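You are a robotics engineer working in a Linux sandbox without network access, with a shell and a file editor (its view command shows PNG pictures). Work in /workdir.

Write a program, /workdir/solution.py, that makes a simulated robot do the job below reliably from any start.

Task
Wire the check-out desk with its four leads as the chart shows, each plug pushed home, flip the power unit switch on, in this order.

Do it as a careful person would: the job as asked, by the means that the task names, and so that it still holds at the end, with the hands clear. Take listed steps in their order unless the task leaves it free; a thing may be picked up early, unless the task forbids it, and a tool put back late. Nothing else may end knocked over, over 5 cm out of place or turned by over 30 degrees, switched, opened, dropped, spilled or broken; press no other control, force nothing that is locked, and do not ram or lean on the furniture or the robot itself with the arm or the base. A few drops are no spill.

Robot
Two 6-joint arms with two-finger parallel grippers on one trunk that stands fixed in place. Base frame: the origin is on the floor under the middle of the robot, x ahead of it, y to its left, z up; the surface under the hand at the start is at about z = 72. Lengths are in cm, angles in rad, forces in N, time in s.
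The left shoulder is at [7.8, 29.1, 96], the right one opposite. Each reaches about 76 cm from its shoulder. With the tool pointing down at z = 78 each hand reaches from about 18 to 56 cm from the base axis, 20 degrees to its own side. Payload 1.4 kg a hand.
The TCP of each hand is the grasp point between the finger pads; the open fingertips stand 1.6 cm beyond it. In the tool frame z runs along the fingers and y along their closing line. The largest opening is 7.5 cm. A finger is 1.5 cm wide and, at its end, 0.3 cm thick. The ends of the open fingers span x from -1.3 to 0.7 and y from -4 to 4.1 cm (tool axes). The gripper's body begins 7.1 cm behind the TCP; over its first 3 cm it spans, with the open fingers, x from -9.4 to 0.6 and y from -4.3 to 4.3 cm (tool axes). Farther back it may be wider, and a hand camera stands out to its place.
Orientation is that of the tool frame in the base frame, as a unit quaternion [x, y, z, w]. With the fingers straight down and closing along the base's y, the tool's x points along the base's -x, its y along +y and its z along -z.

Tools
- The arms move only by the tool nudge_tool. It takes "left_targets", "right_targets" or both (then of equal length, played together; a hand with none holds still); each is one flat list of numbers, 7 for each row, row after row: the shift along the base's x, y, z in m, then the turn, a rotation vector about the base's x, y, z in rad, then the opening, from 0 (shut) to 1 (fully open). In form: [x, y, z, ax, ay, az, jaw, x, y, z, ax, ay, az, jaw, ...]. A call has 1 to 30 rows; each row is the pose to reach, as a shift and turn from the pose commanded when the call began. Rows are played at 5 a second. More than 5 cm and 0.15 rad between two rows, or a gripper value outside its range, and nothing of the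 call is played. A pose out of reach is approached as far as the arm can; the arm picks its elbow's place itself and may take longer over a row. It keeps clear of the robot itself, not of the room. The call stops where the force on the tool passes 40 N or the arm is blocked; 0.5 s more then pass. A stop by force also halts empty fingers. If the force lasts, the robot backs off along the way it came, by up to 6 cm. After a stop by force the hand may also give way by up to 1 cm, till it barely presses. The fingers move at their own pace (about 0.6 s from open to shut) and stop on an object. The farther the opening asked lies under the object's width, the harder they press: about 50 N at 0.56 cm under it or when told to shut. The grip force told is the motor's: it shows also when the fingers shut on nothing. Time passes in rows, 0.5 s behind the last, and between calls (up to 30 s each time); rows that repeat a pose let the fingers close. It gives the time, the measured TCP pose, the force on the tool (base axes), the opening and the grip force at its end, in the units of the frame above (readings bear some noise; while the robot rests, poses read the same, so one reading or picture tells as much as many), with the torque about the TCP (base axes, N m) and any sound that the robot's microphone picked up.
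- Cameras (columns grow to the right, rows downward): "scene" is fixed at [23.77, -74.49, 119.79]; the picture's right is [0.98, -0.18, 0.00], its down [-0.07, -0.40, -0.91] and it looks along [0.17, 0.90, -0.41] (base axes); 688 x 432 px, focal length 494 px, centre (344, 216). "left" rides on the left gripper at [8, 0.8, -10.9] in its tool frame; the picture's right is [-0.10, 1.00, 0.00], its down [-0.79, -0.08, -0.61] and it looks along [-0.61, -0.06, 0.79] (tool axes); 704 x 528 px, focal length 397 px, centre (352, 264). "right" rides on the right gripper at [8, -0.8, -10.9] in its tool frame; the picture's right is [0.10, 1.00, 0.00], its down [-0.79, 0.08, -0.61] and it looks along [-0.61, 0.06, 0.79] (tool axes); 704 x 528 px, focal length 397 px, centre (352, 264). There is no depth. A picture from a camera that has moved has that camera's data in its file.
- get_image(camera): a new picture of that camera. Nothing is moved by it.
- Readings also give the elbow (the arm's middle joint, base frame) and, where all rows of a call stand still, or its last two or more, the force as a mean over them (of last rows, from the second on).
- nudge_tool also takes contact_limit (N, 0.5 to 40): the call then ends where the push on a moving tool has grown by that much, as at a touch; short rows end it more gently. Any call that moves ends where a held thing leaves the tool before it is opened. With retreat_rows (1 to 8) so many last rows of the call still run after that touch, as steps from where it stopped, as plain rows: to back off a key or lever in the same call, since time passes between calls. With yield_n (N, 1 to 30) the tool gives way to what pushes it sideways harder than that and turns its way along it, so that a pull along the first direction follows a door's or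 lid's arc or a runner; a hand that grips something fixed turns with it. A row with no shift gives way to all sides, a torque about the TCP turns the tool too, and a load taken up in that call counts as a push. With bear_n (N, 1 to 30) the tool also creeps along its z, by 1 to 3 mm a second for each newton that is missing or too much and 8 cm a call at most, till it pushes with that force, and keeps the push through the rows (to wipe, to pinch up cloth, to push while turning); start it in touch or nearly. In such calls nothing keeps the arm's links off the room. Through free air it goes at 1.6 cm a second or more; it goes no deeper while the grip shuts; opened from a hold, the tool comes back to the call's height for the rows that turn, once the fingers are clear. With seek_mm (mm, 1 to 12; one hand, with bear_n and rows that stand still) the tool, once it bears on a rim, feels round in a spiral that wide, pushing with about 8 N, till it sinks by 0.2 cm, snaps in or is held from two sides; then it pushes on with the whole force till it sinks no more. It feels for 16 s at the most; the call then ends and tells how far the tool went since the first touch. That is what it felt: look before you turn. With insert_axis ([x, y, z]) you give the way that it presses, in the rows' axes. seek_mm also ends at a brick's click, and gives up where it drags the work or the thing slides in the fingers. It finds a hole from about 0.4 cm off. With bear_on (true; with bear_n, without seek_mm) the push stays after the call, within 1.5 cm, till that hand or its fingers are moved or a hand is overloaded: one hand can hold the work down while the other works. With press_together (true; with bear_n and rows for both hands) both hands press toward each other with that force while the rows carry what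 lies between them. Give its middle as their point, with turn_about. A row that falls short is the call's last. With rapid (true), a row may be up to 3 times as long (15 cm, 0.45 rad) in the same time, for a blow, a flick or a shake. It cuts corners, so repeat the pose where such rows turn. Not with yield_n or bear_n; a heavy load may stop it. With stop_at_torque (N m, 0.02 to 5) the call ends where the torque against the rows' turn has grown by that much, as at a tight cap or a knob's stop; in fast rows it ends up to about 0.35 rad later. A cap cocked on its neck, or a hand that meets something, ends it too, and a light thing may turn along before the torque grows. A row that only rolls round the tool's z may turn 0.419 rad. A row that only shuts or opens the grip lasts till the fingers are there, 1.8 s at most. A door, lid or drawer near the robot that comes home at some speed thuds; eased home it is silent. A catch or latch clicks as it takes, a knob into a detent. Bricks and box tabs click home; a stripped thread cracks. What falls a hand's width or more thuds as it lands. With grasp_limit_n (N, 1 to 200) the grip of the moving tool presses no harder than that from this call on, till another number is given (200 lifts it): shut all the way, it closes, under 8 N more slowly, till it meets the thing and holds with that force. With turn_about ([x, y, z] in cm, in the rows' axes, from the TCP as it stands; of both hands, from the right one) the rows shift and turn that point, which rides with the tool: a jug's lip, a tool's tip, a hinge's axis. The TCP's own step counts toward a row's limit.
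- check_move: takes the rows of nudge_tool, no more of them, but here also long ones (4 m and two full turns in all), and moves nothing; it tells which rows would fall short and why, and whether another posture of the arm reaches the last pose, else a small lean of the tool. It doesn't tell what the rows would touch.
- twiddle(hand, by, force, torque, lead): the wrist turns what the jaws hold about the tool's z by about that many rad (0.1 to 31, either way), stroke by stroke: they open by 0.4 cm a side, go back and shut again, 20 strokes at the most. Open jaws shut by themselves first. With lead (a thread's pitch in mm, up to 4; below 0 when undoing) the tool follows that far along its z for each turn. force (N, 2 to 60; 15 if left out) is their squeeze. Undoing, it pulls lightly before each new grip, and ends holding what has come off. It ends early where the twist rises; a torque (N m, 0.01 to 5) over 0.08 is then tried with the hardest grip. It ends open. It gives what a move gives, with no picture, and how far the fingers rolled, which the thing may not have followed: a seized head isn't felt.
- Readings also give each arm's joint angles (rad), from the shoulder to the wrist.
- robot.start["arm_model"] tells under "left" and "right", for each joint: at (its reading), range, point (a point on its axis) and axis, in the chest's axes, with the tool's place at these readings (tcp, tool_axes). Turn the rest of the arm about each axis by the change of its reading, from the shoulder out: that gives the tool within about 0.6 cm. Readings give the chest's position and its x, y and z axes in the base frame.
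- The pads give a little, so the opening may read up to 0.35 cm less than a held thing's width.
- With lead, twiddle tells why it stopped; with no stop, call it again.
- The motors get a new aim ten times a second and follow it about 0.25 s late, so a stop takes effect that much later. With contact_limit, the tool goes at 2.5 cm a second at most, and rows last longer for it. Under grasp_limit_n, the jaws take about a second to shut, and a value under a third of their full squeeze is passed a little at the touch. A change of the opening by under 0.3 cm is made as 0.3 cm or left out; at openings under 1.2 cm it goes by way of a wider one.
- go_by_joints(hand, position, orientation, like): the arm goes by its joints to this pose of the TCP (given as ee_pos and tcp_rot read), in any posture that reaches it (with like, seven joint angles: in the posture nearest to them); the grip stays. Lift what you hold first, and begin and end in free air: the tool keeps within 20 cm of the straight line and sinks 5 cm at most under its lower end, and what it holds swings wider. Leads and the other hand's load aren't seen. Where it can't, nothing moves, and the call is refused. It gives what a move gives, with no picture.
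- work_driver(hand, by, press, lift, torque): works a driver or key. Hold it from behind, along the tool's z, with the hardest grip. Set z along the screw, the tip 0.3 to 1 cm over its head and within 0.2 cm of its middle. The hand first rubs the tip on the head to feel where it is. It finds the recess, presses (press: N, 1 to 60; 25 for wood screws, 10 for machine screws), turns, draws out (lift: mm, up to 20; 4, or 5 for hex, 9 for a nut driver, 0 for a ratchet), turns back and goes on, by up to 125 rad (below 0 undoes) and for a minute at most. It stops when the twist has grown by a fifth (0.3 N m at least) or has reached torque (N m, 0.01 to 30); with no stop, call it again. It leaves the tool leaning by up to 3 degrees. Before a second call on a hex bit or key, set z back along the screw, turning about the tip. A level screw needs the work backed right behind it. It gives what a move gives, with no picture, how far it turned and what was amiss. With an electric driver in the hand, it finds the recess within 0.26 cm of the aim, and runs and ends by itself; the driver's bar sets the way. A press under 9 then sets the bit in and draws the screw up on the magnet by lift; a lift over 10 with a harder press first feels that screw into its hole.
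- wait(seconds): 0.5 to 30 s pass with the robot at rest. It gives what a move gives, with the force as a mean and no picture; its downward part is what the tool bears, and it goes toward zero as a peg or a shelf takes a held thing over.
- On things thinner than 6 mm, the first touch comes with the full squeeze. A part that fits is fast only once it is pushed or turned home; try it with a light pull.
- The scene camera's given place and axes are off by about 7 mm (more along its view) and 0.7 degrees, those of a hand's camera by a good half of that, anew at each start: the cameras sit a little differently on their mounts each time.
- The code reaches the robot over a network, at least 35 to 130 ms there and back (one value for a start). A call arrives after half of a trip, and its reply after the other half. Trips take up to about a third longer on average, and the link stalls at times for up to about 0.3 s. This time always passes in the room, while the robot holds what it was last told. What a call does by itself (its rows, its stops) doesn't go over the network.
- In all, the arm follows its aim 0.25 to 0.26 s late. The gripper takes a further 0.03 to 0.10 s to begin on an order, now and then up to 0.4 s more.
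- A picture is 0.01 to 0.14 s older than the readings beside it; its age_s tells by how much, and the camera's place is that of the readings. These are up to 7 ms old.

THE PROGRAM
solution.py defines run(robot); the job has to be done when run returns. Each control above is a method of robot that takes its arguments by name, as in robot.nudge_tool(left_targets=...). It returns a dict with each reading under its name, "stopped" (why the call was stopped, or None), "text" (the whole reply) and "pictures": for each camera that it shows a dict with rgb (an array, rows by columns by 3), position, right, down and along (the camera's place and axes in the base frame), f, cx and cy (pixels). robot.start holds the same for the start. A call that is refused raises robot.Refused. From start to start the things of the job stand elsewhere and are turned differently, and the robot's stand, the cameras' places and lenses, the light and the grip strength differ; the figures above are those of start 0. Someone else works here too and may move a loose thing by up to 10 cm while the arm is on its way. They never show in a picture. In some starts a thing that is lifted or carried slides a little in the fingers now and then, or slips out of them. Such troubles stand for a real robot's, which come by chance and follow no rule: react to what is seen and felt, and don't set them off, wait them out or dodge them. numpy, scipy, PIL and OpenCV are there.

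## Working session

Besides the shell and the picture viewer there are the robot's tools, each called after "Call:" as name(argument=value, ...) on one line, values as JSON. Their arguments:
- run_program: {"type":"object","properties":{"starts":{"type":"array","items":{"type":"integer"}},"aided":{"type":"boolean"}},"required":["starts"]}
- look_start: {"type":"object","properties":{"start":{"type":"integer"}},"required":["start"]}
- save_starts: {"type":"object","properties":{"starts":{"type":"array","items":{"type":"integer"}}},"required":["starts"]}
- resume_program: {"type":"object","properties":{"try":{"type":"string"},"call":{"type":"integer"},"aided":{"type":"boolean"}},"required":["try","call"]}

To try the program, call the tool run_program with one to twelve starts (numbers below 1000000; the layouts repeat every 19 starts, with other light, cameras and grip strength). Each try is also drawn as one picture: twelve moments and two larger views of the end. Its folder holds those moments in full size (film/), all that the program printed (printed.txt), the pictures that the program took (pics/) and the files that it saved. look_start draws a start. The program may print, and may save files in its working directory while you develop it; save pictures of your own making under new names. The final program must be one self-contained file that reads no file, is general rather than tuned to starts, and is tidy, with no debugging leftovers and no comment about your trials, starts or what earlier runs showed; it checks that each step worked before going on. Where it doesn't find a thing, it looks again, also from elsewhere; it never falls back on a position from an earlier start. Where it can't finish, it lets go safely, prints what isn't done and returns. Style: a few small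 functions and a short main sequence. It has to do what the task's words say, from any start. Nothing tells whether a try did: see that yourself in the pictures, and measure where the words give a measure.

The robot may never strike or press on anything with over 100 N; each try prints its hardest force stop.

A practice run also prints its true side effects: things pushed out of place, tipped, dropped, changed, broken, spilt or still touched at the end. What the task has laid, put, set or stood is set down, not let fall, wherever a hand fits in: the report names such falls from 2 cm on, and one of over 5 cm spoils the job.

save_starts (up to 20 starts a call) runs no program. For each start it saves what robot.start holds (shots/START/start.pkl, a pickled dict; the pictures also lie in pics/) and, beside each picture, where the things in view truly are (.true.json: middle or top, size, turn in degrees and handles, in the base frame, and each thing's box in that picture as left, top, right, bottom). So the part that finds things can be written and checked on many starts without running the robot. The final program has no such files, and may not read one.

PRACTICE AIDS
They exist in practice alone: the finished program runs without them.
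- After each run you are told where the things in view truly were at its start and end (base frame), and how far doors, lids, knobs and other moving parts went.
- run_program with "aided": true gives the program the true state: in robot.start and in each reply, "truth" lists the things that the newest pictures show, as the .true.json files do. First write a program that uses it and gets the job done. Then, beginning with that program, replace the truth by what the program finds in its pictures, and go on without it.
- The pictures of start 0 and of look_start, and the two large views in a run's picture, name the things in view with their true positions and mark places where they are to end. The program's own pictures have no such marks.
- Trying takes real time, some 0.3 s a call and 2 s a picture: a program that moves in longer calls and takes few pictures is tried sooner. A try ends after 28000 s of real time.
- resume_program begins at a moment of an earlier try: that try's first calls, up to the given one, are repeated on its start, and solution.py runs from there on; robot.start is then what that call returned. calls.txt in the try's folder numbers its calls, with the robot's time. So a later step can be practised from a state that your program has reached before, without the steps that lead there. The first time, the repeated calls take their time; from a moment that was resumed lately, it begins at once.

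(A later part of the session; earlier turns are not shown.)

View /workdir/view/a.png

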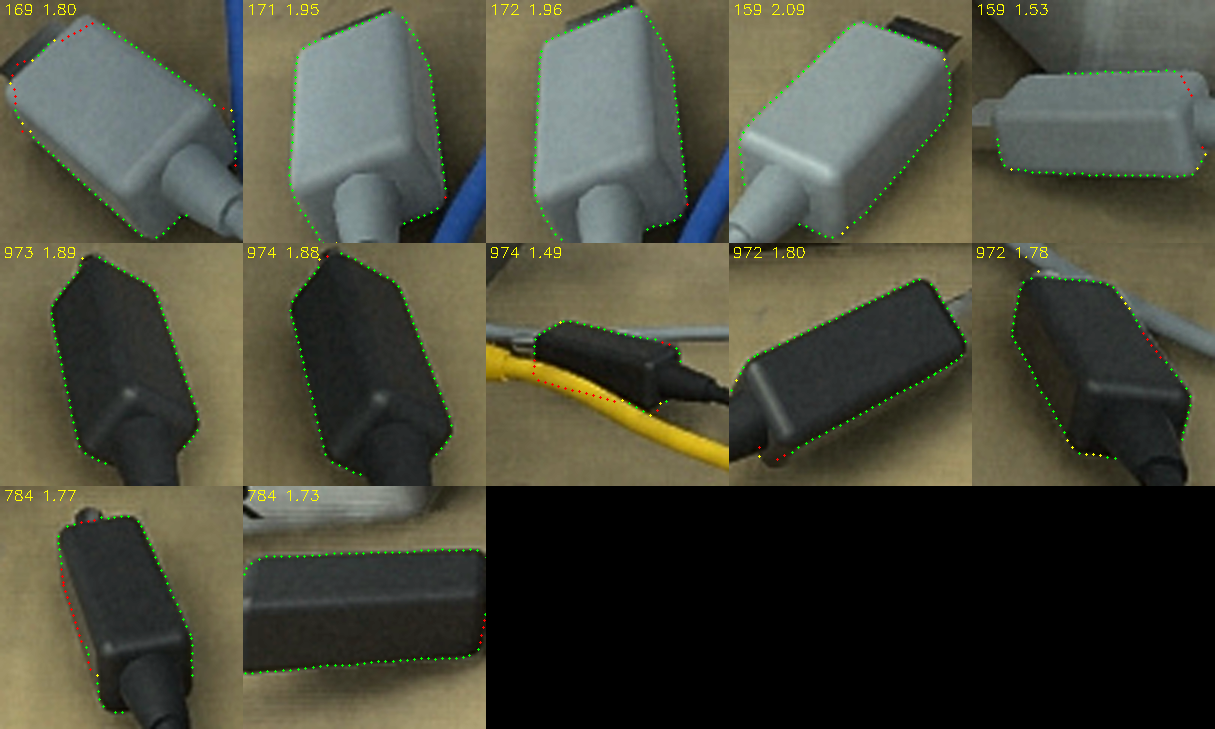

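```bash
cd /workdir && ls && wc -l src/*.py && cat mk.sh && cat src/a_head.py src/dbg.py
```

```text
dev
mk.sh
pics
runs
shots
solution.py
src
src_013
src_old
start0
view
  100 src/a_head.py
  145 src/b_panel.py
  170 src/c_plug.py
  288 src/d_arm.py
   15 src/dbg.py
  224 src/e_grip.py
  324 src/f_job.py
   62 src/x1.py
   84 src/x2.py
   72 src/x3.py
 1484 total
#!/bin/bash
cd /workdir/src; cat a_head.py dbg.py b_panel.py c_plug.py d_arm.py "$@" > ../solution.py
"""Wire the check-out desk by its chart, then switch the power unit on.

Lengths are in cm. Places are in the desk frame: the base's axes, with the origin in the plane
of the socket panels, at the terminal's middle and at the height of the sockets. Each hand
finds itself in that frame by the lettering on the panels.
"""
import itertools

import cv2
import numpy as np
from scipy.optimize import least_squares
from scipy.spatial.transform import Rotation

DESK = -3.0
X, Y, Z = np.eye(3)

# name, y, light case, lettering height, sockets (label, y, kind, lettering height)
DEVICES = [
    ('SCANNER', 34.5, False, .87, [('USB', 34.5, 'usb', .85)]),
    ('PRINTER', 21.8, True, .974, [('USB', 21.8, 'usb', .85)]),
    ('TERMINAL', 0, False, .827, [('PRINT', 8.4, 'usb', .874), ('SCAN', 2.8, 'usb', .847),
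                                  ('DC IN', -2.8, 'dc', .851), ('NET', -8.4, 'lan', .878)]),
    ('ROUTER', -23, True, .936, [('LAN', -20.2, 'lan', .868), ('WAN', -25.8, 'lan', .838)]),
    ('POWER', -37.5, False, .94, [('DC OUT', -37.5, 'dc', .737)])]
SOCKETS = {f'{name} {label}': y for name, *_, ports in DEVICES for label, y, *_ in ports}
HOLES = {'usb': (1.36, .6), 'lan': (1.34, .95)}

# length, width and height of each plug's body, and how deep its tip goes into a socket
BODY = {'grey': np.array([3.2, 1.78, 1.28]), 'blue': np.array([3.2, 1.78, 1.28]),
        'yellow': np.array([3.2, 1.77, 1.43]), 'black': np.array([3.2, 1.34, 1.26])}
TIP = {'grey': .9, 'blue': .9, 'yellow': 1.22, 'black': .95}


class Trouble(Exception):
    """A step went wrong in a way that calls for a fresh look."""


def turn(vector):
    return Rotation.from_rotvec(vector).as_matrix()


def turn_of(matrix):
    return Rotation.from_matrix(matrix).as_rotvec()


def length(vector):
    return np.linalg.norm(vector, axis=-1)


def ramp(value, zero, one):
    return np.clip((value - zero) / (one - zero), 0, 1)


def peak(before, at, after):
    """Offset of a maximum from the middle one of three samples."""
    return np.clip((after - before) / (2 * (2 * at - before - after) + 1e-9), -1, 1)


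def sample(image, pixels):
    return cv2.remap(image, pixels[..., 0].astype('f4'), pixels[..., 1].astype('f4'),
                     cv2.INTER_LINEAR)


class View:
    """A picture, and the pose of its camera."""

    def __init__(self, picture, p, R, fingertips=None):
        self.picture, self.p, self.R, self.f = picture, p, R, picture['f']
        self.fingertips = fingertips
        self.centre = np.array([picture['cx'], picture['cy']]) - .5

    def pixels(self, points):
        local = (points - self.p) @ self.R
        return local[..., :2] / np.maximum(local[..., 2:], .1) * self.f + self.centre

    def moved(self, change):
        return View(self.picture, self.p + change[:3], turn(change[3:]) @ self.R)

    def shows(self, pixels, margin):
        size = np.array(self.picture['rgb'].shape[1::-1])
        return ((pixels > margin) & (pixels < size - margin)).all(-1)

    def clear(self, pixels):
        """Whether these pixels are clear of the hand, whose fingers widen toward the last rows."""
        columns, rows = np.moveaxis(pixels, -1, 0)
        clear = rows < 385
        widening = .7 + .08 * length(self.fingertips[0] - self.fingertips[1])
        for side, (column, row) in zip((1, -1), self.pixels(self.fingertips)):
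            out, behind = side * (columns - column), rows - row
            clear &= (behind < -6) | (out < -10) | (out > 14 + widening * behind)
        return clear

    def flatten(self, image, corner, right, down, size):
        """The image as it lies on a plane, given by a corner and the steps of one pixel."""
        lens = np.array([[self.f, 0, self.centre[0]], [0, self.f, self.centre[1]], [0, 0, 1]])
        plane = np.c_[right, down, corner + (right + down) / 2 - self.p]
        return cv2.warpPerspective(image, lens @ self.R.T @ plane, size,
                                   flags=cv2.INTER_CUBIC | cv2.WARP_INVERSE_MAP)


import pickle, time, sys
np.set_printoptions(precision=2, suppress=True, linewidth=220)
LOG = []; TXT = open('log.txt', 'w'); COUNT = [0]
def say(*a): print(*[round(float(x), 2) if isinstance(x, (float, np.floating)) else x for x in a], file=TXT, flush=True)
def save(): pickle.dump(LOG, open('log.pkl', 'wb'))
def keep(arm, view, best, before):
    f = sys._getframe(2); tag = f.f_code.co_name + '<' + f.f_back.f_code.co_name
    pic = dict(view.picture); pic['rgb'] = cv2.imencode('.jpg', pic['rgb'], [1, 97, cv2.IMWRITE_JPEG_SAMPLING_FACTOR, cv2.IMWRITE_JPEG_SAMPLING_FACTOR_444])[1]
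    LOG.append(('look', arm.side, dict(tag=tag, pic=pic, p=view.p, R=view.R, tips=view.fingertips, q=arm.q, aim=arm.aim, truth=arm.truth, gap=arm.gap, tool=arm.pose(), errors=arm.errors, desk=arm.desk, support=best[2] if best else 0)))
    say(' look #%d' % COUNT[0], arm.side[0], tag, best[2] if best else 0, 'tcp', arm.pose()[0], 'surprise', arm.pose()[0] - before); COUNT[0] += 1
def note(**k): [l for l in LOG if l[0] == 'look'][-1][2].setdefault('notes', []).append(k)
def moved(arm, rep, q0):
    LOG.append(('move', arm.side, dict(q0=q0, q=arm.q, aim=arm.aim, rep={k: v for k, v in rep.items() if k not in ('pictures', 'truth')})))
    extra = [l for l in rep['text'].split('\n') if not l.startswith(('left_', 'right_', 'chest', 't:', 'left joints allow', 'right joints allow', 'stopped in', 'stops so', 'hardest'))]
    say(arm.side[0], rep['t'], 'at', arm.pose()[0], 'e', np.degrees(arm.aim - arm.q), 'F', arm.force, 'gap', arm.gap, *(['!!'] if rep['stopped'] or extra else []), rep['stopped'] or '', *extra)
```

```bash
cd /workdir && cat src/b_panel.py src/c_plug.py
```

```text
# ---------------------------------------------------------------- the panels as landmarks

# advance and strokes of each letter, in hundredths of its height
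LETTERS = {
    'A': (105, '14 0 52 100 91 0; 30 33 75 33'),
    'B': (105, '62 52 77 58 83 73 80 86 66 92 20 92 20 8 66 8 82 14 88 29 82 45 62 52 20 52'),
    'C': (105, '90 72 78 88 55 93 30 85 17 62 17 38 30 15 55 7 78 13 91 30'),
    'D': (105, '20 8 20 92 52 92 76 83 88 62 88 38 76 16 54 8 20 8'),
    'E': (97, '80 92 20 92 20 8 83 8; 20 51 76 51'),
    'I': (40, '20 0 20 100'),
    'L': (89, '20 100 20 8 76 8'),
    'M': (121, '19 0 19 92 29 92 60 5 92 92 102 92 102 0'),
    'N': (105, '19 0 19 92 27 92 78 8 86 8 86 100'),
    'O': (113, '56 93 30 85 17 62 17 38 30 15 56 7 83 15 96 38 96 62 83 85 56 93'),
    'P': (97, '20 0 20 92 58 92 76 85 81 68 76 50 58 43 20 43'),
    'R': (105, '20 0 20 92 62 92 80 86 85 70 79 53 62 46 20 46; 60 46 90 0'),
    'S': (97, '78 76 68 90 48 93 26 89 18 74 26 59 70 44 81 29 72 12 48 7 25 11 14 26'),
    'T': (89, '10 92 79 92; 44 92 44 0'),
    'U': (105, '19 100 19 38 27 15 52 7 77 15 85 38 85 100'),
    'W': (137, '10 100 37 2 68 98 100 2 127 100'),
    ' ': (40, '')}
CORNER = np.array([0, 41, 2.8])
SPAN = np.array([85, 5.6])
FINE, COARSE = 25, 12.5


def draw_panels(scale=8 * FINE):
    """A picture of the row of panels, and y, z, width and height of its letters and sockets."""
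    image = np.zeros((SPAN[::-1] * scale).round().astype(int), np.uint8)
    marks = []

    def at(y, z):
        return np.round((CORNER[1:] - np.stack([y, z], -1)) * scale - .5).astype(np.int32)

    def box(y, z, width, height, shade):
        cv2.rectangle(image, at(y + width / 2, z + height / 2), at(y - width / 2, z - height / 2),
                      shade, -1)

    def write(text, y, z, height, ink, paper):
        unit = height / 100
        y += unit * sum(LETTERS[letter][0] for letter in text) / 2
        for advance, strokes in map(LETTERS.get, text):
            width = unit * advance
            if strokes:
                for stroke in strokes.split(';'):
                    along, up = np.array(stroke.split(), float).reshape(-1, 2).T
                    cv2.polylines(image, [at(y - unit * along, z + unit * (up - 50))], False, ink,
                                  int(19 * unit * scale))
                for side in (1, -1):
                    box(y - width / 2, z + side * (height / 2 + .1), width + .1, .2, paper)
                marks.append((y - width / 2, z, max(width + .2, .9), height + .35))
            y -= width

    for name, middle, light, height, ports in DEVICES:
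        shades = (30, 200) if light else (200, 30)
        box(middle, 0, 2 * (ports[0][1] - middle) + 9, SPAN[1], shades[1])
        write(name, middle + .015, -2.015, height, *shades)
        for label, y, kind, height in ports:
            write(label, y + .012, 1.715, height, *shades)
            box(y, 0, 2.62, 1.82, 200)
            if kind in HOLES:
                box(y, 0, *HOLES[kind], 30)
            else:
                cv2.circle(image, at(y, 0), int(.35 * scale), 30, -1)
            marks.append((y, 0, 3.1, 2.2))
    image = cv2.resize(image, None, fx=FINE / scale, fy=FINE / scale, interpolation=cv2.INTER_AREA)
    return cv2.GaussianBlur(image.astype('f4'), (0, 0), .8), marks


PANELS, MARKS = draw_panels()
GROUPS = ([(y, .65, 3.6, 3.5) for y in SOCKETS.values()]
          + [(y, -1.95, .9 * len(name), 1.2) for name, y, *_ in DEVICES])


def match_maps(view, grey, patches, reach, scale):
    """How well each patch of the panels fits at each shift of up to reach."""
    pad = int(round(reach * scale))
    size = (SPAN * scale).round().astype(int)
    model = cv2.resize(PANELS, size, interpolation=cv2.INTER_AREA)
    flat = view.flatten(grey, CORNER + (Y + Z) * pad / scale, -Y / scale, -Z / scale, size + 2 * pad)
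    for y, z, width, height in patches:
        a, b, w, h = np.round(np.array([CORNER[1] - y - width / 2, CORNER[2] - z - height / 2,
                                        width, height]) * scale).astype(int)
        scores = cv2.matchTemplate(flat[b:b + h + 2 * pad, a:a + w + 2 * pad],
                                   model[b:b + h, a:a + w], cv2.TM_CCOEFF_NORMED)
        yield np.array([0, y, z]), np.nan_to_num(scores), pad


def match_groups(view, grey, reach):
    """Places and pixels of the sockets and names that agree on one shift."""
    maps = list(match_maps(view, cv2.GaussianBlur(grey, (0, 0), .7), GROUPS, reach, COARSE))
    votes = sum(np.maximum(cv2.dilate(m, np.ones((23, 23))) - .45, 0) ** 2 for _, m, _ in maps)
    best = np.array(cv2.minMaxLoc(cv2.GaussianBlur(votes, (0, 0), 3))[3])
    low, high = np.maximum(best - 15, 0), best + 16
    pairs = []
    for place, scores, pad in maps:
        _, score, _, at = cv2.minMaxLoc(scores[low[1]:high[1], low[0]:high[0]])
        if score > .6:
            pairs.append((place, view.pixels(place - np.r_[0, low + at - pad] / COARSE)))
    return pairs


def match_marks(view, grey, reach, least):
    """Places and pixels of the single letters and sockets."""
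    marks = [m for m in MARKS if view.shows(view.pixels(np.array([0, *m[:2]])), 8)]
    pairs = []
    for place, scores, pad in match_maps(view, grey, marks, reach, FINE):
        _, score, _, (a, b) = cv2.minMaxLoc(scores)
        if score > least and 0 < min(a, b) and max(a, b) < 2 * pad:
            shift = np.array([a + peak(*scores[b, a - 1:a + 2]), b + peak(*scores[b - 1:b + 2, a])])
            pairs.append((place, view.pixels(place - np.r_[0, shift - pad] / FINE)))
    return pairs


def fit_view(view, doubt, pairs, noise, change):
    """The change of the camera's pose that explains the pairs, its covariance and its support."""
    places, pixels = map(np.array, zip(*pairs))
    weight = np.linalg.inv(np.linalg.cholesky(doubt))

    def misfit(change):
        error = (view.moved(change).pixels(places) - pixels) / noise
        return np.r_[(error / (1 + length(error)[:, None] ** 2 / 8) ** .25).ravel(), weight @ change]

    fit = least_squares(misfit, change, method='lm')
    support = (length(view.moved(fit.x).pixels(places) - pixels) < 3 * noise).sum()
    return fit.x, np.linalg.inv(fit.jac.T @ fit.jac), support


def locate(view, doubt, reach):
    """Like fit_view, from the panels in the picture; None if too little of them shows."""
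    grey = cv2.cvtColor(view.picture['rgb'], cv2.COLOR_RGB2GRAY).astype('f4')
    fit = (np.zeros(6),)
    if reach:
        pairs = match_groups(view, grey, reach)
        if not pairs:
            return None
        fit = fit_view(view, doubt, pairs, 1.5, fit[0])
    for reach, least, noise in ((.4, .7, 1), (.4, .75, .5), (.16, .8, .25), (.16, .8, .25)):
        pairs = match_marks(view.moved(fit[0]), grey, reach, least)
        if len(pairs) < 4:
            return None
        fit = fit_view(view, doubt, pairs, noise, fit[0])
    return fit if fit[2] >= 4 else None


# ---------------------------------------------------------------- seeing plugs

ROUNDING = .17
# roll and pitch of a plug that is propped up by a cord
ASKEW = [(0, .2), (.45, .15), (-.45, .15)]
BOX = np.array(list(itertools.product((-1, 1), repeat=3)))


def tones(view):
    """The picture's colours as multiples of the desk's colour."""
    rgb = cv2.GaussianBlur(view.picture['rgb'].astype('f4'), (0, 0), .7) + 2
    x, y = np.mgrid[-32:-2:.7, -42:38:.7].reshape(2, -1)
    pixels = view.pixels(np.c_[x, y, np.full_like(x, DESK)])
    pixels = pixels[view.shows(pixels, 1) & view.clear(pixels)]
    if len(pixels) < 20:
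        raise Trouble('the desk is not in view')
    colours = sample(rgb, pixels[None])[0]
    warmth = colours[:, 0] / colours[:, 2]
    return rgb / np.median(colours[warmth >= np.percentile(warmth, 35)], 0)


def likeness(tone, colour, sides=True):
    """From 0 to 1: how much each tone looks like a lead of this colour."""
    tone = np.maximum(tone, .01)
    light, cool = np.log(tone[..., 1]), np.log(tone[..., 2] / tone[..., 0])
    if colour == 'yellow':
        return ramp(cool, -.4, -.9)
    if colour == 'blue':
        return ramp(cool, .7, 1.05)
    neutral = ramp(cool, .13, .3) * ramp(cool, .95, .7)
    if colour == 'grey':
        return neutral * (ramp(light, -1.2, -.8) if sides else ramp(light, -.5, -.25))
    return np.maximum(neutral * ramp(light, -.25, -.5), sides * ramp(light, -.75, -1.15))


def outline(view, colour, p, R):
    """Points of the plug's core that make its outline, with their outward ways in the picture.

    Those near the cord or the panel are left out.
    """
    corners = BOX * (BODY[colour] / 2 - ROUNDING)
    pixels = view.pixels(p + corners @ R.T)
    hull = cv2.convexHull(pixels.astype('f4'), returnPoints=False).ravel()
    points, normals = [], []
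    for a, b in zip(hull, np.roll(hull, -1)):
        side = pixels[b] - pixels[a]
        normal = side[::-1] * [1, -1] / length(side)
        count = int(length(side) / 2.5) + 2
        points += list(np.linspace(corners[a], corners[b], count))
        normals += [normal * np.sign(normal @ (pixels[a] - pixels.mean(0)))] * count
    points, normals = np.array(points), np.array(normals)
    cord = p - np.outer(BODY[colour][0] / 2 + np.arange(0, 3, .25), R[:, 0])
    apart = length(view.pixels(p + points @ R.T)[:, None] - view.pixels(cord))
    free = (apart > .42 * view.f / length(cord - view.p)).all(1)
    free &= (p + points @ R.T)[:, 0] < max(-1, p[0])
    return points[free], normals[free]


def outline_pixels(view, p, R, points, normals):
    places = p + points @ R.T
    return view.pixels(places) + normals * (ROUNDING * view.f / length(places - view.p))[:, None]


def find_edges(view, tone, colour, pixels, normals, reach):
    """How far out along each normal the plug's edge lies, and whether one was found there."""
    steps = np.arange(-reach - 2.5, reach + 2.6, .5)
    lines = pixels[:, None] + steps[:, None] * normals[:, None]
    across = (normals[:, ::-1] * [1, -1])[:, None]
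    profile = sum(sample(tone, lines + k * across) for k in (-1, 0, 1)) / 3 + 1e-3
    like = likeness(profile, colour)
    change, mean = profile[:, 7:-3] - profile[:, 3:-7], profile[:, 7:-3] + profile[:, 3:-7]
    hue = change - mean * ((change * mean).sum(2) / (mean * mean).sum(2))[..., None]
    contrast = np.sqrt(.3 * length(change) ** 2 + 3 * length(hue) ** 2)
    gate = like[:, :-10] * (1.15 - like[:, 10:])
    rows, last = np.arange(len(pixels)), contrast.shape[1] - 2
    at = (contrast * gate).argmax(1)
    for _ in range(3):
        at = np.clip(at, 1, last)
        three = np.array([contrast[rows, at + k] for k in (-1, 0, 1)])
        centre, at = at, at + three.argmax(0) - 1
    found = (at == centre) & (three[1] * gate[rows, centre] > .025) & view.shows(pixels, 4)
    return steps[centre + 5] + .5 * peak(*three), found


def fit_plug(view, tone, colour, p, R, spread, reaches):
    """The plug's pose near p, R by its outline, and the share of the outline that fits."""
    change, spread = np.zeros(6), np.array(spread)

    def pose(change):
        return p + R @ change[:3], R @ turn(change[3:])

    for reach in reaches:
        points, normals = outline(view, colour, *pose(change))
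        pixels = outline_pixels(view, *pose(change), points, normals)
        offsets, found = find_edges(view, tone, colour, pixels, normals, reach)

        def errors(change):
            moved = outline_pixels(view, *pose(change), points, normals) - pixels
            return ((moved * normals).sum(1) - offsets)[found]

        def misfit(change):
            error = errors(change) / max(.6, reach / 4)
            return np.r_[error / (1 + error ** 2 / 2) ** .25 / 1.5, change / spread]

        change = least_squares(misfit, change, method='lm', x_scale=spread).x
    return *pose(change), (abs(errors(change)) < 1).sum() / len(points)


def plug_pattern(colour, along, across):
    """Weights and areas, seen from above, that answer to a plug's body with its cord behind it."""
    beyond = np.maximum(abs(along) - BODY[colour][0] / 2, across - BODY[colour][1] / 2)
    return [(1, ramp(beyond, .05, -.15)),
            (-.8, ramp(beyond, .1, .3) * ramp(beyond, .9, .7) * ramp(across, .55, .75)),
            (.2, ramp(across, .35, .15) * (-along > 1.7) * (-along < 3.8)),
            (-.2, ramp(across, .6, .4) * (along > 3) * (along < 3.9))]


def cord_pattern(colour, along, across):
    return [(1, ramp(across, .25, .05) * (abs(along) < 1.5)),
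            (-2, ramp(across, .5, .7) * (across < 1.4) * (abs(along) < 1.5))]


def matches(view, tone, colour, pattern, height, scale=6):
    """Score, place and heading of the matches of a pattern, at this height over the desk."""
    like = likeness(tone, colour, sides=False).astype('f4')
    like *= view.clear(np.dstack(np.meshgrid(*map(np.arange, like.shape[::-1]))))
    corner = np.array([0, 46, DESK + height])
    flat = view.flatten(like, corner, -Y / scale, -X / scale, (92 * scale, 32 * scale)).clip(0, 1)
    x, y = -(np.mgrid[:8 * scale + 1, :8 * scale + 1] / scale - 4)
    headings, scores = np.radians(np.arange(-180, 180, 15)), []
    for cos, sin in zip(np.cos(headings), np.sin(headings)):
        parts = pattern(colour, x * cos + y * sin, abs(y * cos - x * sin))
        weights = sum(weight * part / part.sum() for weight, part in parts).astype('f4')
        scores.append(cv2.filter2D(flat, -1, weights, borderType=cv2.BORDER_CONSTANT))
    best, which = np.max(scores, 0), np.argmax(scores, 0)
    while best.max() > .6:
        _, score, _, (column, row) = cv2.minMaxLoc(best)
        cv2.circle(best, (column, row), int(2.4 * scale), 0, -1)
        yield score, corner - np.array([row + .5, column + .5, 0]) / scale, headings[which[row, column]]


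def find_plugs(view, colour):
    """Quality and pose of each plug of this colour that lies on the desk in clear view."""
    tone, size, plugs = tones(view), BODY[colour], []
    for score, top, heading in matches(view, tone, colour, plug_pattern, size[2] - .2):
        start, flat = top - (size[2] / 2 - .2) * Z, turn(Z * heading)
        p, R, share = fit_plug(view, tone, colour, start, flat, (.5, .5, .03, .01, .01, .2), (8, 5, 3, 2))
        for roll, pitch in ASKEW if share < .6 else ():
            fit = fit_plug(view, tone, colour, start + .25 * Z, flat @ turn([roll, pitch, 0]),
                           (.7, .5, .15, .15, .1, .25), (10, 7, 5, 3, 2))
            if fit[2] - .15 > share:
                p, R, share = *fit[:2], fit[2] - .15
        ends = view.pixels(p + np.outer([-2.5, 2.5], R[:, 0]))
        body = p + BOX * size / 2 @ R.T
        if (share > .45 and -30 < p[0] and body[:, 0].max() < .2 and view.shows(ends, 0).all()
                and view.clear(view.pixels(body)).all()):
            plugs.append((share + score, p, R))
    return plugs


def end_face(view, pixel, radius):
    """The crosswise edges in the picture round the rear end of a held plug."""
    rgb = cv2.getRectSubPix(view.picture['rgb'], (2 * radius + 1,) * 2, tuple(pixel))
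    return cv2.Sobel(cv2.GaussianBlur(np.log(rgb.astype('f4') + 10), (0, 0), 1.2), -1, 0, 1)[2:-2, 2:-2]


def slide(before, after, pixel):
    """By how many pixels the rear end of a held plug has moved between two views."""
    match = cv2.matchTemplate(end_face(after, pixel, 53), end_face(before, pixel, 28), cv2.TM_CCOEFF_NORMED)
    return length(np.array(cv2.minMaxLoc(match)[3]) - 25)
```

```bash
cd /workdir && cat src/d_arm.py src/e_grip.py
```

```text
# ---------------------------------------------------------------- the arms

JOINTS = [0, 1, 3, 4, 5, 6]
STIFFNESS = np.array([80, 80, 80, 10, 10, 10.])
FRICTION = np.radians([.45, 1.3, .9, .85, .55, .65])
FULL_GAP = 7.5
FINGERTIP = np.array([.6, 0, 1.55])
# corners of the gripper's body and of the camera, in the tool frame
HAND = np.r_[BOX * [5, 4.3, 1.5] + [-4.4, 0, -8.6], BOX * [1.5, 3, 1.5] + [8, 0, -10.9]]
FINGERS = np.array([[0, side * y, z] for side in (-1, 1) for y, z in ((1.9, 1.5), (3.1, -3.5))])
WRIST_RADIUS = 3.4
WINDOW = 41.4


def hand_turn(tilt, heading=0.):
    """The tool's axes with the fingers tilted by degrees from straight down toward a heading."""
    return turn(Z * heading) @ turn(-Y * np.radians(tilt)) @ np.diag([-1., 1, -1])


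def camera_of(picture):
    axes = np.c_[picture['right'], picture['down'], picture['along']]
    return np.array(picture['position'], float), Rotation.from_matrix(axes).as_matrix()


class Chain:
    """An arm's kinematics in the base frame."""

    def __init__(self, start, side):
        model, chest = start['arm_model'][side], np.array(start['chest position'])
        self.zero, self.range = np.array(model['at'])[JOINTS], np.array(model['range'])[JOINTS]
        self.points = np.array(model['point'])[JOINTS] + chest
        axes = np.array(model['axis'])[JOINTS]
        self.axes = axes / length(axes)[:, None]
        self.tcp = np.array(model['tcp']) + chest
        self.tool = Rotation.from_matrix(np.array(model['tool_axes']).T).as_matrix()

    def links(self, q):
        """Places and axes of the joints, and the tool's pose."""
        R, shift, axes, points = np.eye(3), np.zeros(3), [], []
        for axis, point, angle in zip(self.axes, self.points, q - self.zero):
            axes.append(R @ axis)
            points.append(R @ point + shift)
            step = turn(axis * angle)
            shift, R = shift + R @ (point - step @ point), R @ step
        return np.array(points), np.array(axes), R @ self.tcp + shift, R @ self.tool

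    def forward(self, q, offset=np.zeros(3)):
        """Place and axes of a point of the tool, and their Jacobian."""
        points, axes, p, R = self.links(q)
        p = p + R @ offset
        return p, R, np.c_[np.cross(axes, p - points), axes].T

    def inverse(self, p, R, q):
        for _ in range(40):
            at, axes, jacobian = self.forward(q)
            error = np.r_[p - at, turn_of(R @ axes.T)]
            if abs(error).max() < 1e-5:
                return q
            step = np.linalg.solve(jacobian, error)
            q = q + step / max(1, abs(step).max() / .3)
        raise Trouble('a pose is out of reach')


class Arm:
    """One arm, with running estimates of its joints' errors and lags and of the desk's place."""

    def __init__(self, robot, side):
        self.robot, self.side, self.chain = robot, side, Chain(robot.start, side)
        self.read(robot.start)
        self.aim, self.seen_at, self.opening = self.q, self.q, FULL_GAP
        p, R, _ = self.chain.forward(self.q)
        eye, axes = camera_of(robot.start['pictures'][side])
        self.eye, self.eye_axes = R.T @ (eye - p), R.T @ axes
        self.read_eye = self.eye
        self.errors, self.desk = np.zeros(6), np.array([47., 10, 75])
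        self.doubt = np.diag(np.r_[np.radians([1, 1.5, 1.5, 3, 2, 2]), 3, 3, 1] ** 2)
        self.sag, self.friction = np.zeros(6), FRICTION

    def read(self, reply):
        def reading(name):
            return np.array(reply[f'{self.side}_{name}'], float)

        axes = Rotation.from_quat(reading('tcp_rot')).as_matrix()
        self.q = self.chain.inverse(reading('ee_pos'), axes, reading('joint angles')[JOINTS])
        self.gap = float(reading('finger_gap'))
        self.force = reading('ft_force')  # dbg

    def pose(self, offset=np.zeros(3)):
        p, R, _ = self.chain.forward(self.q + self.errors, offset)
        return p - self.desk, R

    def joints_for(self, p, R):
        return self.chain.inverse(p + self.desk, R, self.q + self.errors) - self.errors

    def view(self, picture):
        p, R = self.pose()
        tips = p + (FINGERTIP + np.outer([.5, -.5], Y) * self.gap) @ R.T
        return View(picture, p + R @ self.eye, R @ self.eye_axes, tips)

    def sensitivity(self):
        jacobian = self.chain.forward(self.q + self.errors, self.eye)[2]
        return np.c_[jacobian, -np.eye(6)[:, :3]]

    def locate(self, picture, reach):
        H = self.sensitivity()
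        return locate(self.view(picture), H @ self.doubt @ H.T, reach)

    def learn(self, picture, change, left_over):
        """Take a located picture into the estimate."""
        H = self.sensitivity()
        before = H @ self.doubt @ H.T
        gain = self.doubt @ H.T @ np.linalg.inv(before)
        target = self.view(picture).moved(change)
        for _ in range(3):
            step = gain @ change
            self.errors, self.desk = self.errors + step[:6], self.desk + step[6:]
            now = self.view(picture)
            change = np.r_[target.p - now.p, turn_of(target.R @ now.R.T)]
        self.doubt = self.doubt - gain @ (before - left_over) @ gain.T

    def picture(self):
        reply = self.robot.get_image(camera=self.side)
        self.truth = reply.get('truth')  # dbg
        picture = reply['pictures'][self.side]
        eye, axes = camera_of(picture)
        R = axes @ self.eye_axes.T
        self.q = self.chain.inverse(eye - R @ self.read_eye, R, self.q)
        return picture

    def look(self):
        """A new view, placed by the panels as far as they show."""
        picture = self.picture()
        drift = np.radians(.1) + .005 * length(self.q - self.seen_at)
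        self.doubt = self.doubt + np.diag(np.r_[np.full(6, drift), .003, .003, .003] ** 2)
        self.seen_at = self.q
        fits = [self.locate(picture, 0)]
        if fits[0] is None or fits[0][2] < 15:
            fits.append(self.locate(picture, 3))
        best = max(filter(None, fits), key=lambda fit: fit[2], default=None)
        before = self.pose()[0]  # dbg
        if best:
            self.learn(picture, *best[:2])
        keep(self, self.view(picture), best, before)  # dbg
        return self.view(picture)

    def fits(self, p, R):
        """Whether the joints allow this pose, clear of the desk, the devices and the window."""
        try:
            q = self.joints_for(p, R)
        except Trouble:
            return False
        x, y, z = (p + np.r_[HAND, FINGERS] @ R.T).T
        over_devices = np.maximum(z - np.where(y > 13, 7.5, 4), 0)
        wrist = self.chain.links(q + self.errors)[0][4] - self.desk
        low, high = self.chain.range.T
        return (min(*(q - low), *(high - q)) > .04 and max(*y, wrist[1] + WRIST_RADIUS) < WINDOW
                and min(z[:len(HAND)]) > DESK + 1.8
                and (x < np.minimum(.9 * over_devices, 6.5) - .3).all())

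    def strain(self):
        """How far the soft wrist is bent off its aim, in degrees."""
        return np.degrees(abs(self.aim - self.q)[3:].max())

    def reaches(self, poses):
        """Whether the arm can go through these poses, with some room toward the robot."""
        if not all(self.fits(p, R) for p, R in poses):
            return False
        rows = self.rows([self.joints_for(p - .6 * X, R) for p, R in poses], self.opening, np.inf)
        reply = self.robot.check_move(**{f'{self.side}_targets': np.ravel(rows).tolist()})
        if 'every row is in reach' not in reply['text']: say('  check', self.side[0], len(poses), poses[-1][0], reply['text'][:130])  # dbg
        return 'every row is in reach' in reply['text']

    def rows(self, aims, opening, stride):
        """Rows that lead from the present aim through these aims, given in joint angles."""
        first_p, first_R, _ = self.chain.forward(self.aim)
        last_p, last_R, rows = first_p, first_R, []
        for aim in aims:
            p, R, _ = self.chain.forward(aim)
            twist = turn_of(R @ last_R.T)
            count = int(max(length(p - last_p), 25 * length(twist)) / stride) + 1
            for part in np.arange(1, count + 1) / count:
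                rows.append([*(last_p + (p - last_p) * part - first_p) / 100,
                             *turn_of(turn(twist * part) @ last_R @ first_R.T), opening / FULL_GAP])
            last_p, last_R = p, R
        return rows

    def send(self, aims, opening=None, stride=3., hold=2):
        """Lead the arm's aim along straight lines, in one call."""
        opening = self.opening if opening is None else opening
        while len(rows := self.rows(aims, opening, stride)) + hold > 30:
            stride *= 1.1
        rows += rows[-1:] * hold
        q0 = self.q  # dbg
        try:
            reply = self.robot.nudge_tool(**{f'{self.side}_targets': np.ravel(rows).tolist()})
        except self.robot.Refused as refusal:
            raise Trouble(f'a move was refused: {refusal}')
        self.read(reply)
        self.opening = opening
        self.aim = self.q if reply['stopped'] or 'out of reach' in reply['text'] else aims[-1]
        moved(self, reply, q0)  # dbg
        return reply

    def drive(self, q, opening=None, stride=3., free=True):
        """Bring the joints to these angles, with each one's aim ahead by its lag.

        In free air the lags are corrected by how far each joint has missed.
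        """
        way = np.sign(q - self.q) * (abs(q - self.q) > np.radians(.04))
        aim = np.where(way, q + self.sag + way * self.friction,
                       self.q + self.sag + .7 * (self.aim - self.q - self.sag))
        LOG.append(('go', self.side, dict(q0=self.q, aim0=self.aim, want=q, aim=aim, stride=stride, free=free, sag=self.sag, friction=self.friction)))  # dbg
        reply = self.send([aim], opening, stride)
        if reply['stopped']:
            raise Trouble(reply['stopped'])
        if free and self.aim is aim:
            miss = np.clip(q - self.q, -.02, .02) * abs(way)
            self.sag = np.clip(self.sag + .55 * miss, -.07, .07)
            self.friction = np.clip(self.friction + .25 * way * miss, FRICTION / 3, 2 * FRICTION)
        return reply

    def go(self, p, R, opening=None, stride=3., free=True):
        return self.drive(self.joints_for(p, R), opening, stride, free)

    def relax(self, opening):
        """Work the fingers in place, with no push in any direction."""
        self.send([self.q + self.sag], opening, hold=3)

    def shifted(self, q, point, shift):
        """Joint angles near q that shift a point of the tool, with the soft wrist kept still."""
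        jacobian = self.chain.forward(q + self.errors, point)[2]
        return q + np.r_[np.linalg.solve(jacobian[:3, :3], shift), 0, 0, 0]

    def pushing(self, point, shift, force, torque=np.zeros(3)):
        """The aim that shifts a point of the tool and presses it ahead (N, and N m about it)."""
        q = self.shifted(self.q, point, shift)
        way = np.clip((self.shifted(q, point, X) - q) / .004, -1, 1)
        load = np.r_[force / 100, 0, 0, torque] @ self.chain.forward(q + self.errors, point)[2]
        return q + self.sag + way * self.friction + load / STIFFNESS

    def find_desk(self):
        """Try places for the desk, the likeliest first, until the panels agree with one."""
        picture, guess, best = self.picture(), self.desk, None
        for x, y in sorted(itertools.product(range(-6, 7, 3), range(-20, 21, 5)), key=length):
            self.desk = guess + (x, y, 0)
            fit = self.locate(picture, 4)
            if fit and fit[2] >= 12 and (best is None or fit[2] > best[0][2]):
                best = fit, self.desk
            if best and best[0][2] >= 22:
                break
        self.desk = best[1] if best else guess
        if best:
            self.learn(picture, *best[0][:2])
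        return best is not None

    def find_fingers(self, views):
        """Correct the camera's place on the hand by the tips of the open fingers in these views."""
        greys = [cv2.cvtColor(view.picture['rgb'], cv2.COLOR_RGB2GRAY) for view in views]
        grey = np.max(greys, 0).astype('f4')
        view = View(views[0].picture, self.eye, self.eye_axes)
        tips = FINGERTIP + np.outer([-3.85, 3.85], Y)
        rays = [view.R @ np.r_[(finger_end(grey, pixel) - view.centre) / view.f, 1]
                for pixel in view.pixels(tips)]
        ranges = np.linalg.lstsq(np.c_[rays[0], -rays[1]], tips[0] - tips[1], rcond=None)[0]
        seen = self.eye + ranges[:, None] * rays
        shift = tips.mean(0) - seen.mean(0)
        say('fingers', self.side, shift, seen[0] - seen[1])  # dbg
        if length(shift) > 1.6 or length(seen[0] - seen[1] - tips[0] + tips[1]) > .35:
            return False
        self.eye = self.eye + shift
        self.desk = self.desk + self.pose()[1] @ shift
        self.doubt = self.doubt + np.diag(np.r_[np.radians(np.full(6, .5)), .4, .4, .4] ** 2)
        return True


def finger_end(grey, near):
    """The end of the dark finger that reaches into the picture from its last rows."""
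    left, top = near.round().astype(int) - 48
    window = cv2.GaussianBlur(grey[top:top + 120, left:left + 96], (0, 0), .7)
    level = (np.percentile(window[100:], 12) + np.median(window[:20])) / 2
    dark = cv2.resize(window, None, fx=4, fy=4, interpolation=cv2.INTER_CUBIC) < level
    dark = cv2.morphologyEx(dark.astype('u1'), cv2.MORPH_OPEN, np.ones((5, 5)))
    labels = cv2.connectedComponents(dark)[1]
    finger = np.bincount(labels[-30:].ravel(), dark[-30:].ravel()).argmax()
    rows, columns = np.nonzero(labels == finger)
    return np.array([columns[rows < rows.min() + 8].mean() + .5, rows.min()]) / 4 - .5 + (left, top)


# ---------------------------------------------------------------- handling a plug

LEVEL = np.eye(3)
CARRY_HEIGHT = 1.6
LANE = -8.5
# force and rocking torque of the pushes that drive a plug home
PUSHES = [(22, 0), (24, .25), (26, .4), (30, 0)]
# where a tip tries again, in y and z, after it has missed its socket
SEARCH = [(0, 0), (0, 0), (0, .17), (0, -.17), (.17, 0), (-.17, 0)]


class Plug:
    """One end of a lead: its socket, and where it was last seen."""

    def __init__(self, colour, socket):
        self.colour, self.socket, self.size = colour, socket, BODY[colour]
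        self.seat = np.array([-self.size[0] / 2, SOCKETS[socket], 0])
        self.p, self.R, self.snapped, self.home = self.seat, LEVEL, False, False
        self.setbacks = 0

    def heading(self):
        return np.arctan2(self.R[1, 0], self.R[0, 0])

    def seated(self):
        """Whether it sticks in its socket, home or not."""
        return self.p[2] > -1 and length(self.p - self.seat) < 1.2

    def lying_at(self, x, y):
        return np.array([x, y, DESK + self.size[2] / 2])


class Grip:
    """A way for an arm to hold a plug; hand is the tool's turn relative to the plug."""

    def __init__(self, arm, plug, hand, exact):
        self.arm, self.plug, self.hand, self.exact = arm, plug, hand, exact
        self.opening = plug.size[1] + 1.4 + 2 * abs(hand[0, 1])
        self.clamp(*self.grasp())

    def grasp(self, away=0.):
        """The tool's pose round the plug, or away from it with the plug in clear view."""
        R = self.plug.R @ self.hand
        lean = abs(R[2, 1]) * (self.opening / 2 + .2)
        tip = self.plug.p - .7 * np.cross(R[:, 1], Z) + (.15 - self.plug.size[2] / 2 + lean) * Z
        return tip - R @ (FINGERTIP + away * np.array([.5, 0, .87])), R

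    def clamp(self, p, R):
        """Note how the plug sits between pads that close on it with the tool at this pose."""
        self.offset = R.T @ (self.plug.p - p) * [1, 0, 1]
        ahead = R.T @ self.plug.R[:, 0] * [1, 0, 1]
        ahead, side = ahead / length(ahead), Y * np.sign(self.hand[1, 1])
        self.axes = np.c_[ahead, side, np.cross(ahead, side)]

    def pose(self):
        p, R = self.arm.pose(self.offset)
        return p, R @ self.axes

    def tool_for(self, p, R=LEVEL):
        tool = R @ self.axes.T
        return p - tool @ self.offset, tool

    def route(self, place, R=LEVEL):
        """The tool's poses that carry the plug to above a place, behind the parked plugs."""
        x, y, _ = self.plug.p
        lane, lifted = min(LANE, place[0]), self.plug.R @ self.hand @ self.axes
        stops = [(x, y, lifted)]
        if abs(place[1] - y) > 4:
            stops += [(lane, y, lifted)] * int(x > lane + 1) + [(lane, place[1], R)]
        stops.append((min(place[0], -5), place[1], R))
        return [self.tool_for(np.array([x, y, CARRY_HEIGHT]), R) for x, y, R in stops]

    def holds(self):
        return -.35 < self.arm.gap - self.plug.size[1] < .15

    def check(self):
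        if not self.holds():
            raise Trouble(f'the fingers do not hold the {self.plug.colour} plug')

    def go(self, p, R, stride, free=True):
        """Move the tool with the plug in it."""
        self.arm.go(p, R, stride=stride, free=free)
        self.check()

    def carry(self, place, R):
        """Follow the route in short steps, and stop where a cord holds the hand back."""
        for end_p, end_R in self.route(place, R):
            start_p, start_R = self.arm.pose()
            count = int(length(end_p - start_p) / 4.5) + 1
            for part in np.arange(1, count + 1) / count:
                self.go(start_p + part * (end_p - start_p),
                        turn(part * turn_of(end_R @ start_R.T)) @ start_R, 2)
                if self.arm.strain() > 3 + self.plug.setbacks:
                    raise Trouble(f'a cord holds the {self.plug.colour} plug back')

    def measure(self, spread, least=.35):
        """Look how the plug sits in the fingers."""
        view = self.arm.look()
        p, R, share = fit_plug(view, tones(view), self.plug.colour, *self.pose(), spread, (6, 4, 2, 2))
        p0, R0 = self.pose(); note(colour=self.plug.colour, p0=p0, R0=R0, p=p, R=R, share=share)  # dbg
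        say('   measure', share, R0.T @ (p - p0), np.degrees(turn_of(R0.T @ R)), 'offset', self.offset)  # dbg
        if share > least:
            tool_p, tool_R = self.arm.pose()
            self.offset, self.axes = tool_R.T @ (p - tool_p), tool_R.T @ R

    def take(self):
        """Close the fingers on the plug; after a setback, with one of them hard by its side."""
        p, R = self.grasp()
        p = p + (0, .45, -.45)[self.plug.setbacks % 3] * R[:, 1] * (not self.plug.seated())
        for height, stride in ((2, 2), (.6, 1), (0, .5)):
            self.arm.go(p + height * Z, R, self.opening, stride, free=height > 0)
            self.arm.look()
        say('   grasp miss', self.arm.pose()[0] - p)  # dbg
        self.arm.relax(0)
        self.check()
        self.arm.look()
        self.clamp(*self.arm.pose())
        self.measure((.2, .1, .04, .01, .02, .01))

    def release(self):
        self.plug.p, self.plug.R = self.pose()
        self.arm.relax(self.plug.size[1] + 1.2)
        p, R = self.arm.pose()
        self.arm.go(p + 2 * Z, R, stride=1, free=False)
        self.arm.go(p + 7 * Z, R)

    def put_down(self, place, R=LEVEL):
        for height, stride in ((1.2, 1.5), (.4, .6), (0, .4)):
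            self.arm.look()
            self.go(*self.tool_for(place + height * Z, R), stride, free=height > 0)
        say('   put miss', self.pose()[0] - place)  # dbg
        self.release()
        self.plug.p, self.plug.R = place, R

    def point(self):
        """The end of the plug's tip, in the tool frame."""
        return self.offset + (self.plug.size[0] / 2 + TIP[self.plug.colour]) * self.axes[:, 0]

    def nose(self):
        return self.arm.pose(self.point())[0]

    def line_up(self, mouth):
        """Bring the tip just short of a place on the panel, in steps that all lead ahead.

        The wrist is set at the outset, such that the plug is straight when it is well in.
        """
        arm, point = self.arm, self.point()
        centre = mouth - length(point - self.offset) * X
        for _ in range(3):
            for gap in (1.9, 1.2):
                straight = arm.joints_for(*self.tool_for(centre + .6 * X))
                arm.drive(arm.shifted(straight, point, -(gap + .6) * X), stride=.8)
                self.check()
                arm.look()
            for _ in range(10):
                way = mouth - self.nose()
                say('   line', -way, np.degrees(turn_of(self.pose()[1])))  # dbg
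                if way[0] < .27 and length(way[1:]) < .09 or way[0] < .1:
                    break
                arm.drive(arm.shifted(arm.q, point, [min(.3, way[0] / 2), *way[1:]]), stride=.15)
                arm.look()
            if length(way[1:]) < .13:
                return

    def press(self, mouth, force, wiggle=0):
        """Press the plug straight in, rocking it by a torque, and ease off."""
        way, depth = mouth - self.nose(), TIP[self.plug.colour]
        entry = [(at, 0) for at in np.arange(.1 - way[0], .1, .1)] + [(.2, .7), (.3, 1.5), (.5, 2.5)]
        steps = [(at, push) for at, push in entry if at + way[0] > 0]
        steps += [(depth, push) for push in np.arange(4, force, 3)]
        rocking = (Z, Z, -Z, -Z, Y, Y, -Y, -Y, 0 * Y) if wiggle else [Y] * 3
        steps += [(depth, force, wiggle * axis) for axis in rocking]
        steps += [(depth, push) for push in (*np.arange(force - 5, 3, -5), 2)]
        reply = self.arm.send([self.arm.pushing(self.point(), way + at * X, *load)
                               for at, *load in steps], stride=3)
        self.plug.snapped |= 'snap' in str(reply.get('heard'))
        self.check()
        self.arm.look()
        say('   pressed', force, 'nose', self.nose() - self.plug.seat * Y, np.degrees(turn_of(self.pose()[1])).round(1), reply.get('heard'))  # dbg

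    def withdraw(self):
        """Draw the tip straight back, clear of the panel."""
        p, R = self.arm.pose()
        for way in (1, 2, 3.5, 5):
            if self.nose()[0] > -.6:
                self.go(p - (max(self.nose()[0], 0) + way) * X, R, 1, free=False)

    def insert(self):
        """Find the socket with the tip, and push the plug home."""
        socket = self.plug.seat * Y
        self.go(*self.tool_for(socket - 4.6 * X), 1)  # dbg
        self.arm.look()  # dbg
        self.measure((.2, .05, .2, .01, .06, .01), 2)  # dbg
        self.plug.snapped = False
        for y, z in SEARCH:
            self.line_up(socket + (0, y, z))
            self.press(socket + (0, y, z), 12)
            if self.nose()[0] > .16:
                self.push_home()
            if self.plug.snapped or self.nose()[0] > .55:
                return
            if self.nose()[0] > .3:
                raise Trouble(f'the plug jams in {self.plug.socket}')
            sight = self.offset - self.arm.eye
            self.offset = self.offset - sight / (sight @ self.axes[:, 0]) * self.nose()[0] * .5
            self.withdraw()
        raise Trouble(f'the tip did not find {self.plug.socket}')

    def level(self):
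        """Level a plug whose tip is in the socket yet seems off it, as it is pitched in the fingers."""
        lever, off = length(self.point() - self.offset), self.nose()[2] + .06
        if .1 < abs(off) < .3:
            self.axes = self.axes @ turn(Y * off / lever)
            self.go(*self.tool_for(self.nose() - lever * X), .3, free=False)
            self.arm.look()
            say('   level', off, self.nose() - self.plug.seat * Y, np.degrees(turn_of(self.pose()[1])))  # dbg

    def push_home(self):
        for force, wiggle in PUSHES:
            if not self.plug.snapped and self.nose()[0] > .16:
                if wiggle:
                    self.level()
                self.press(self.nose() * (Y + Z), force, wiggle)
```

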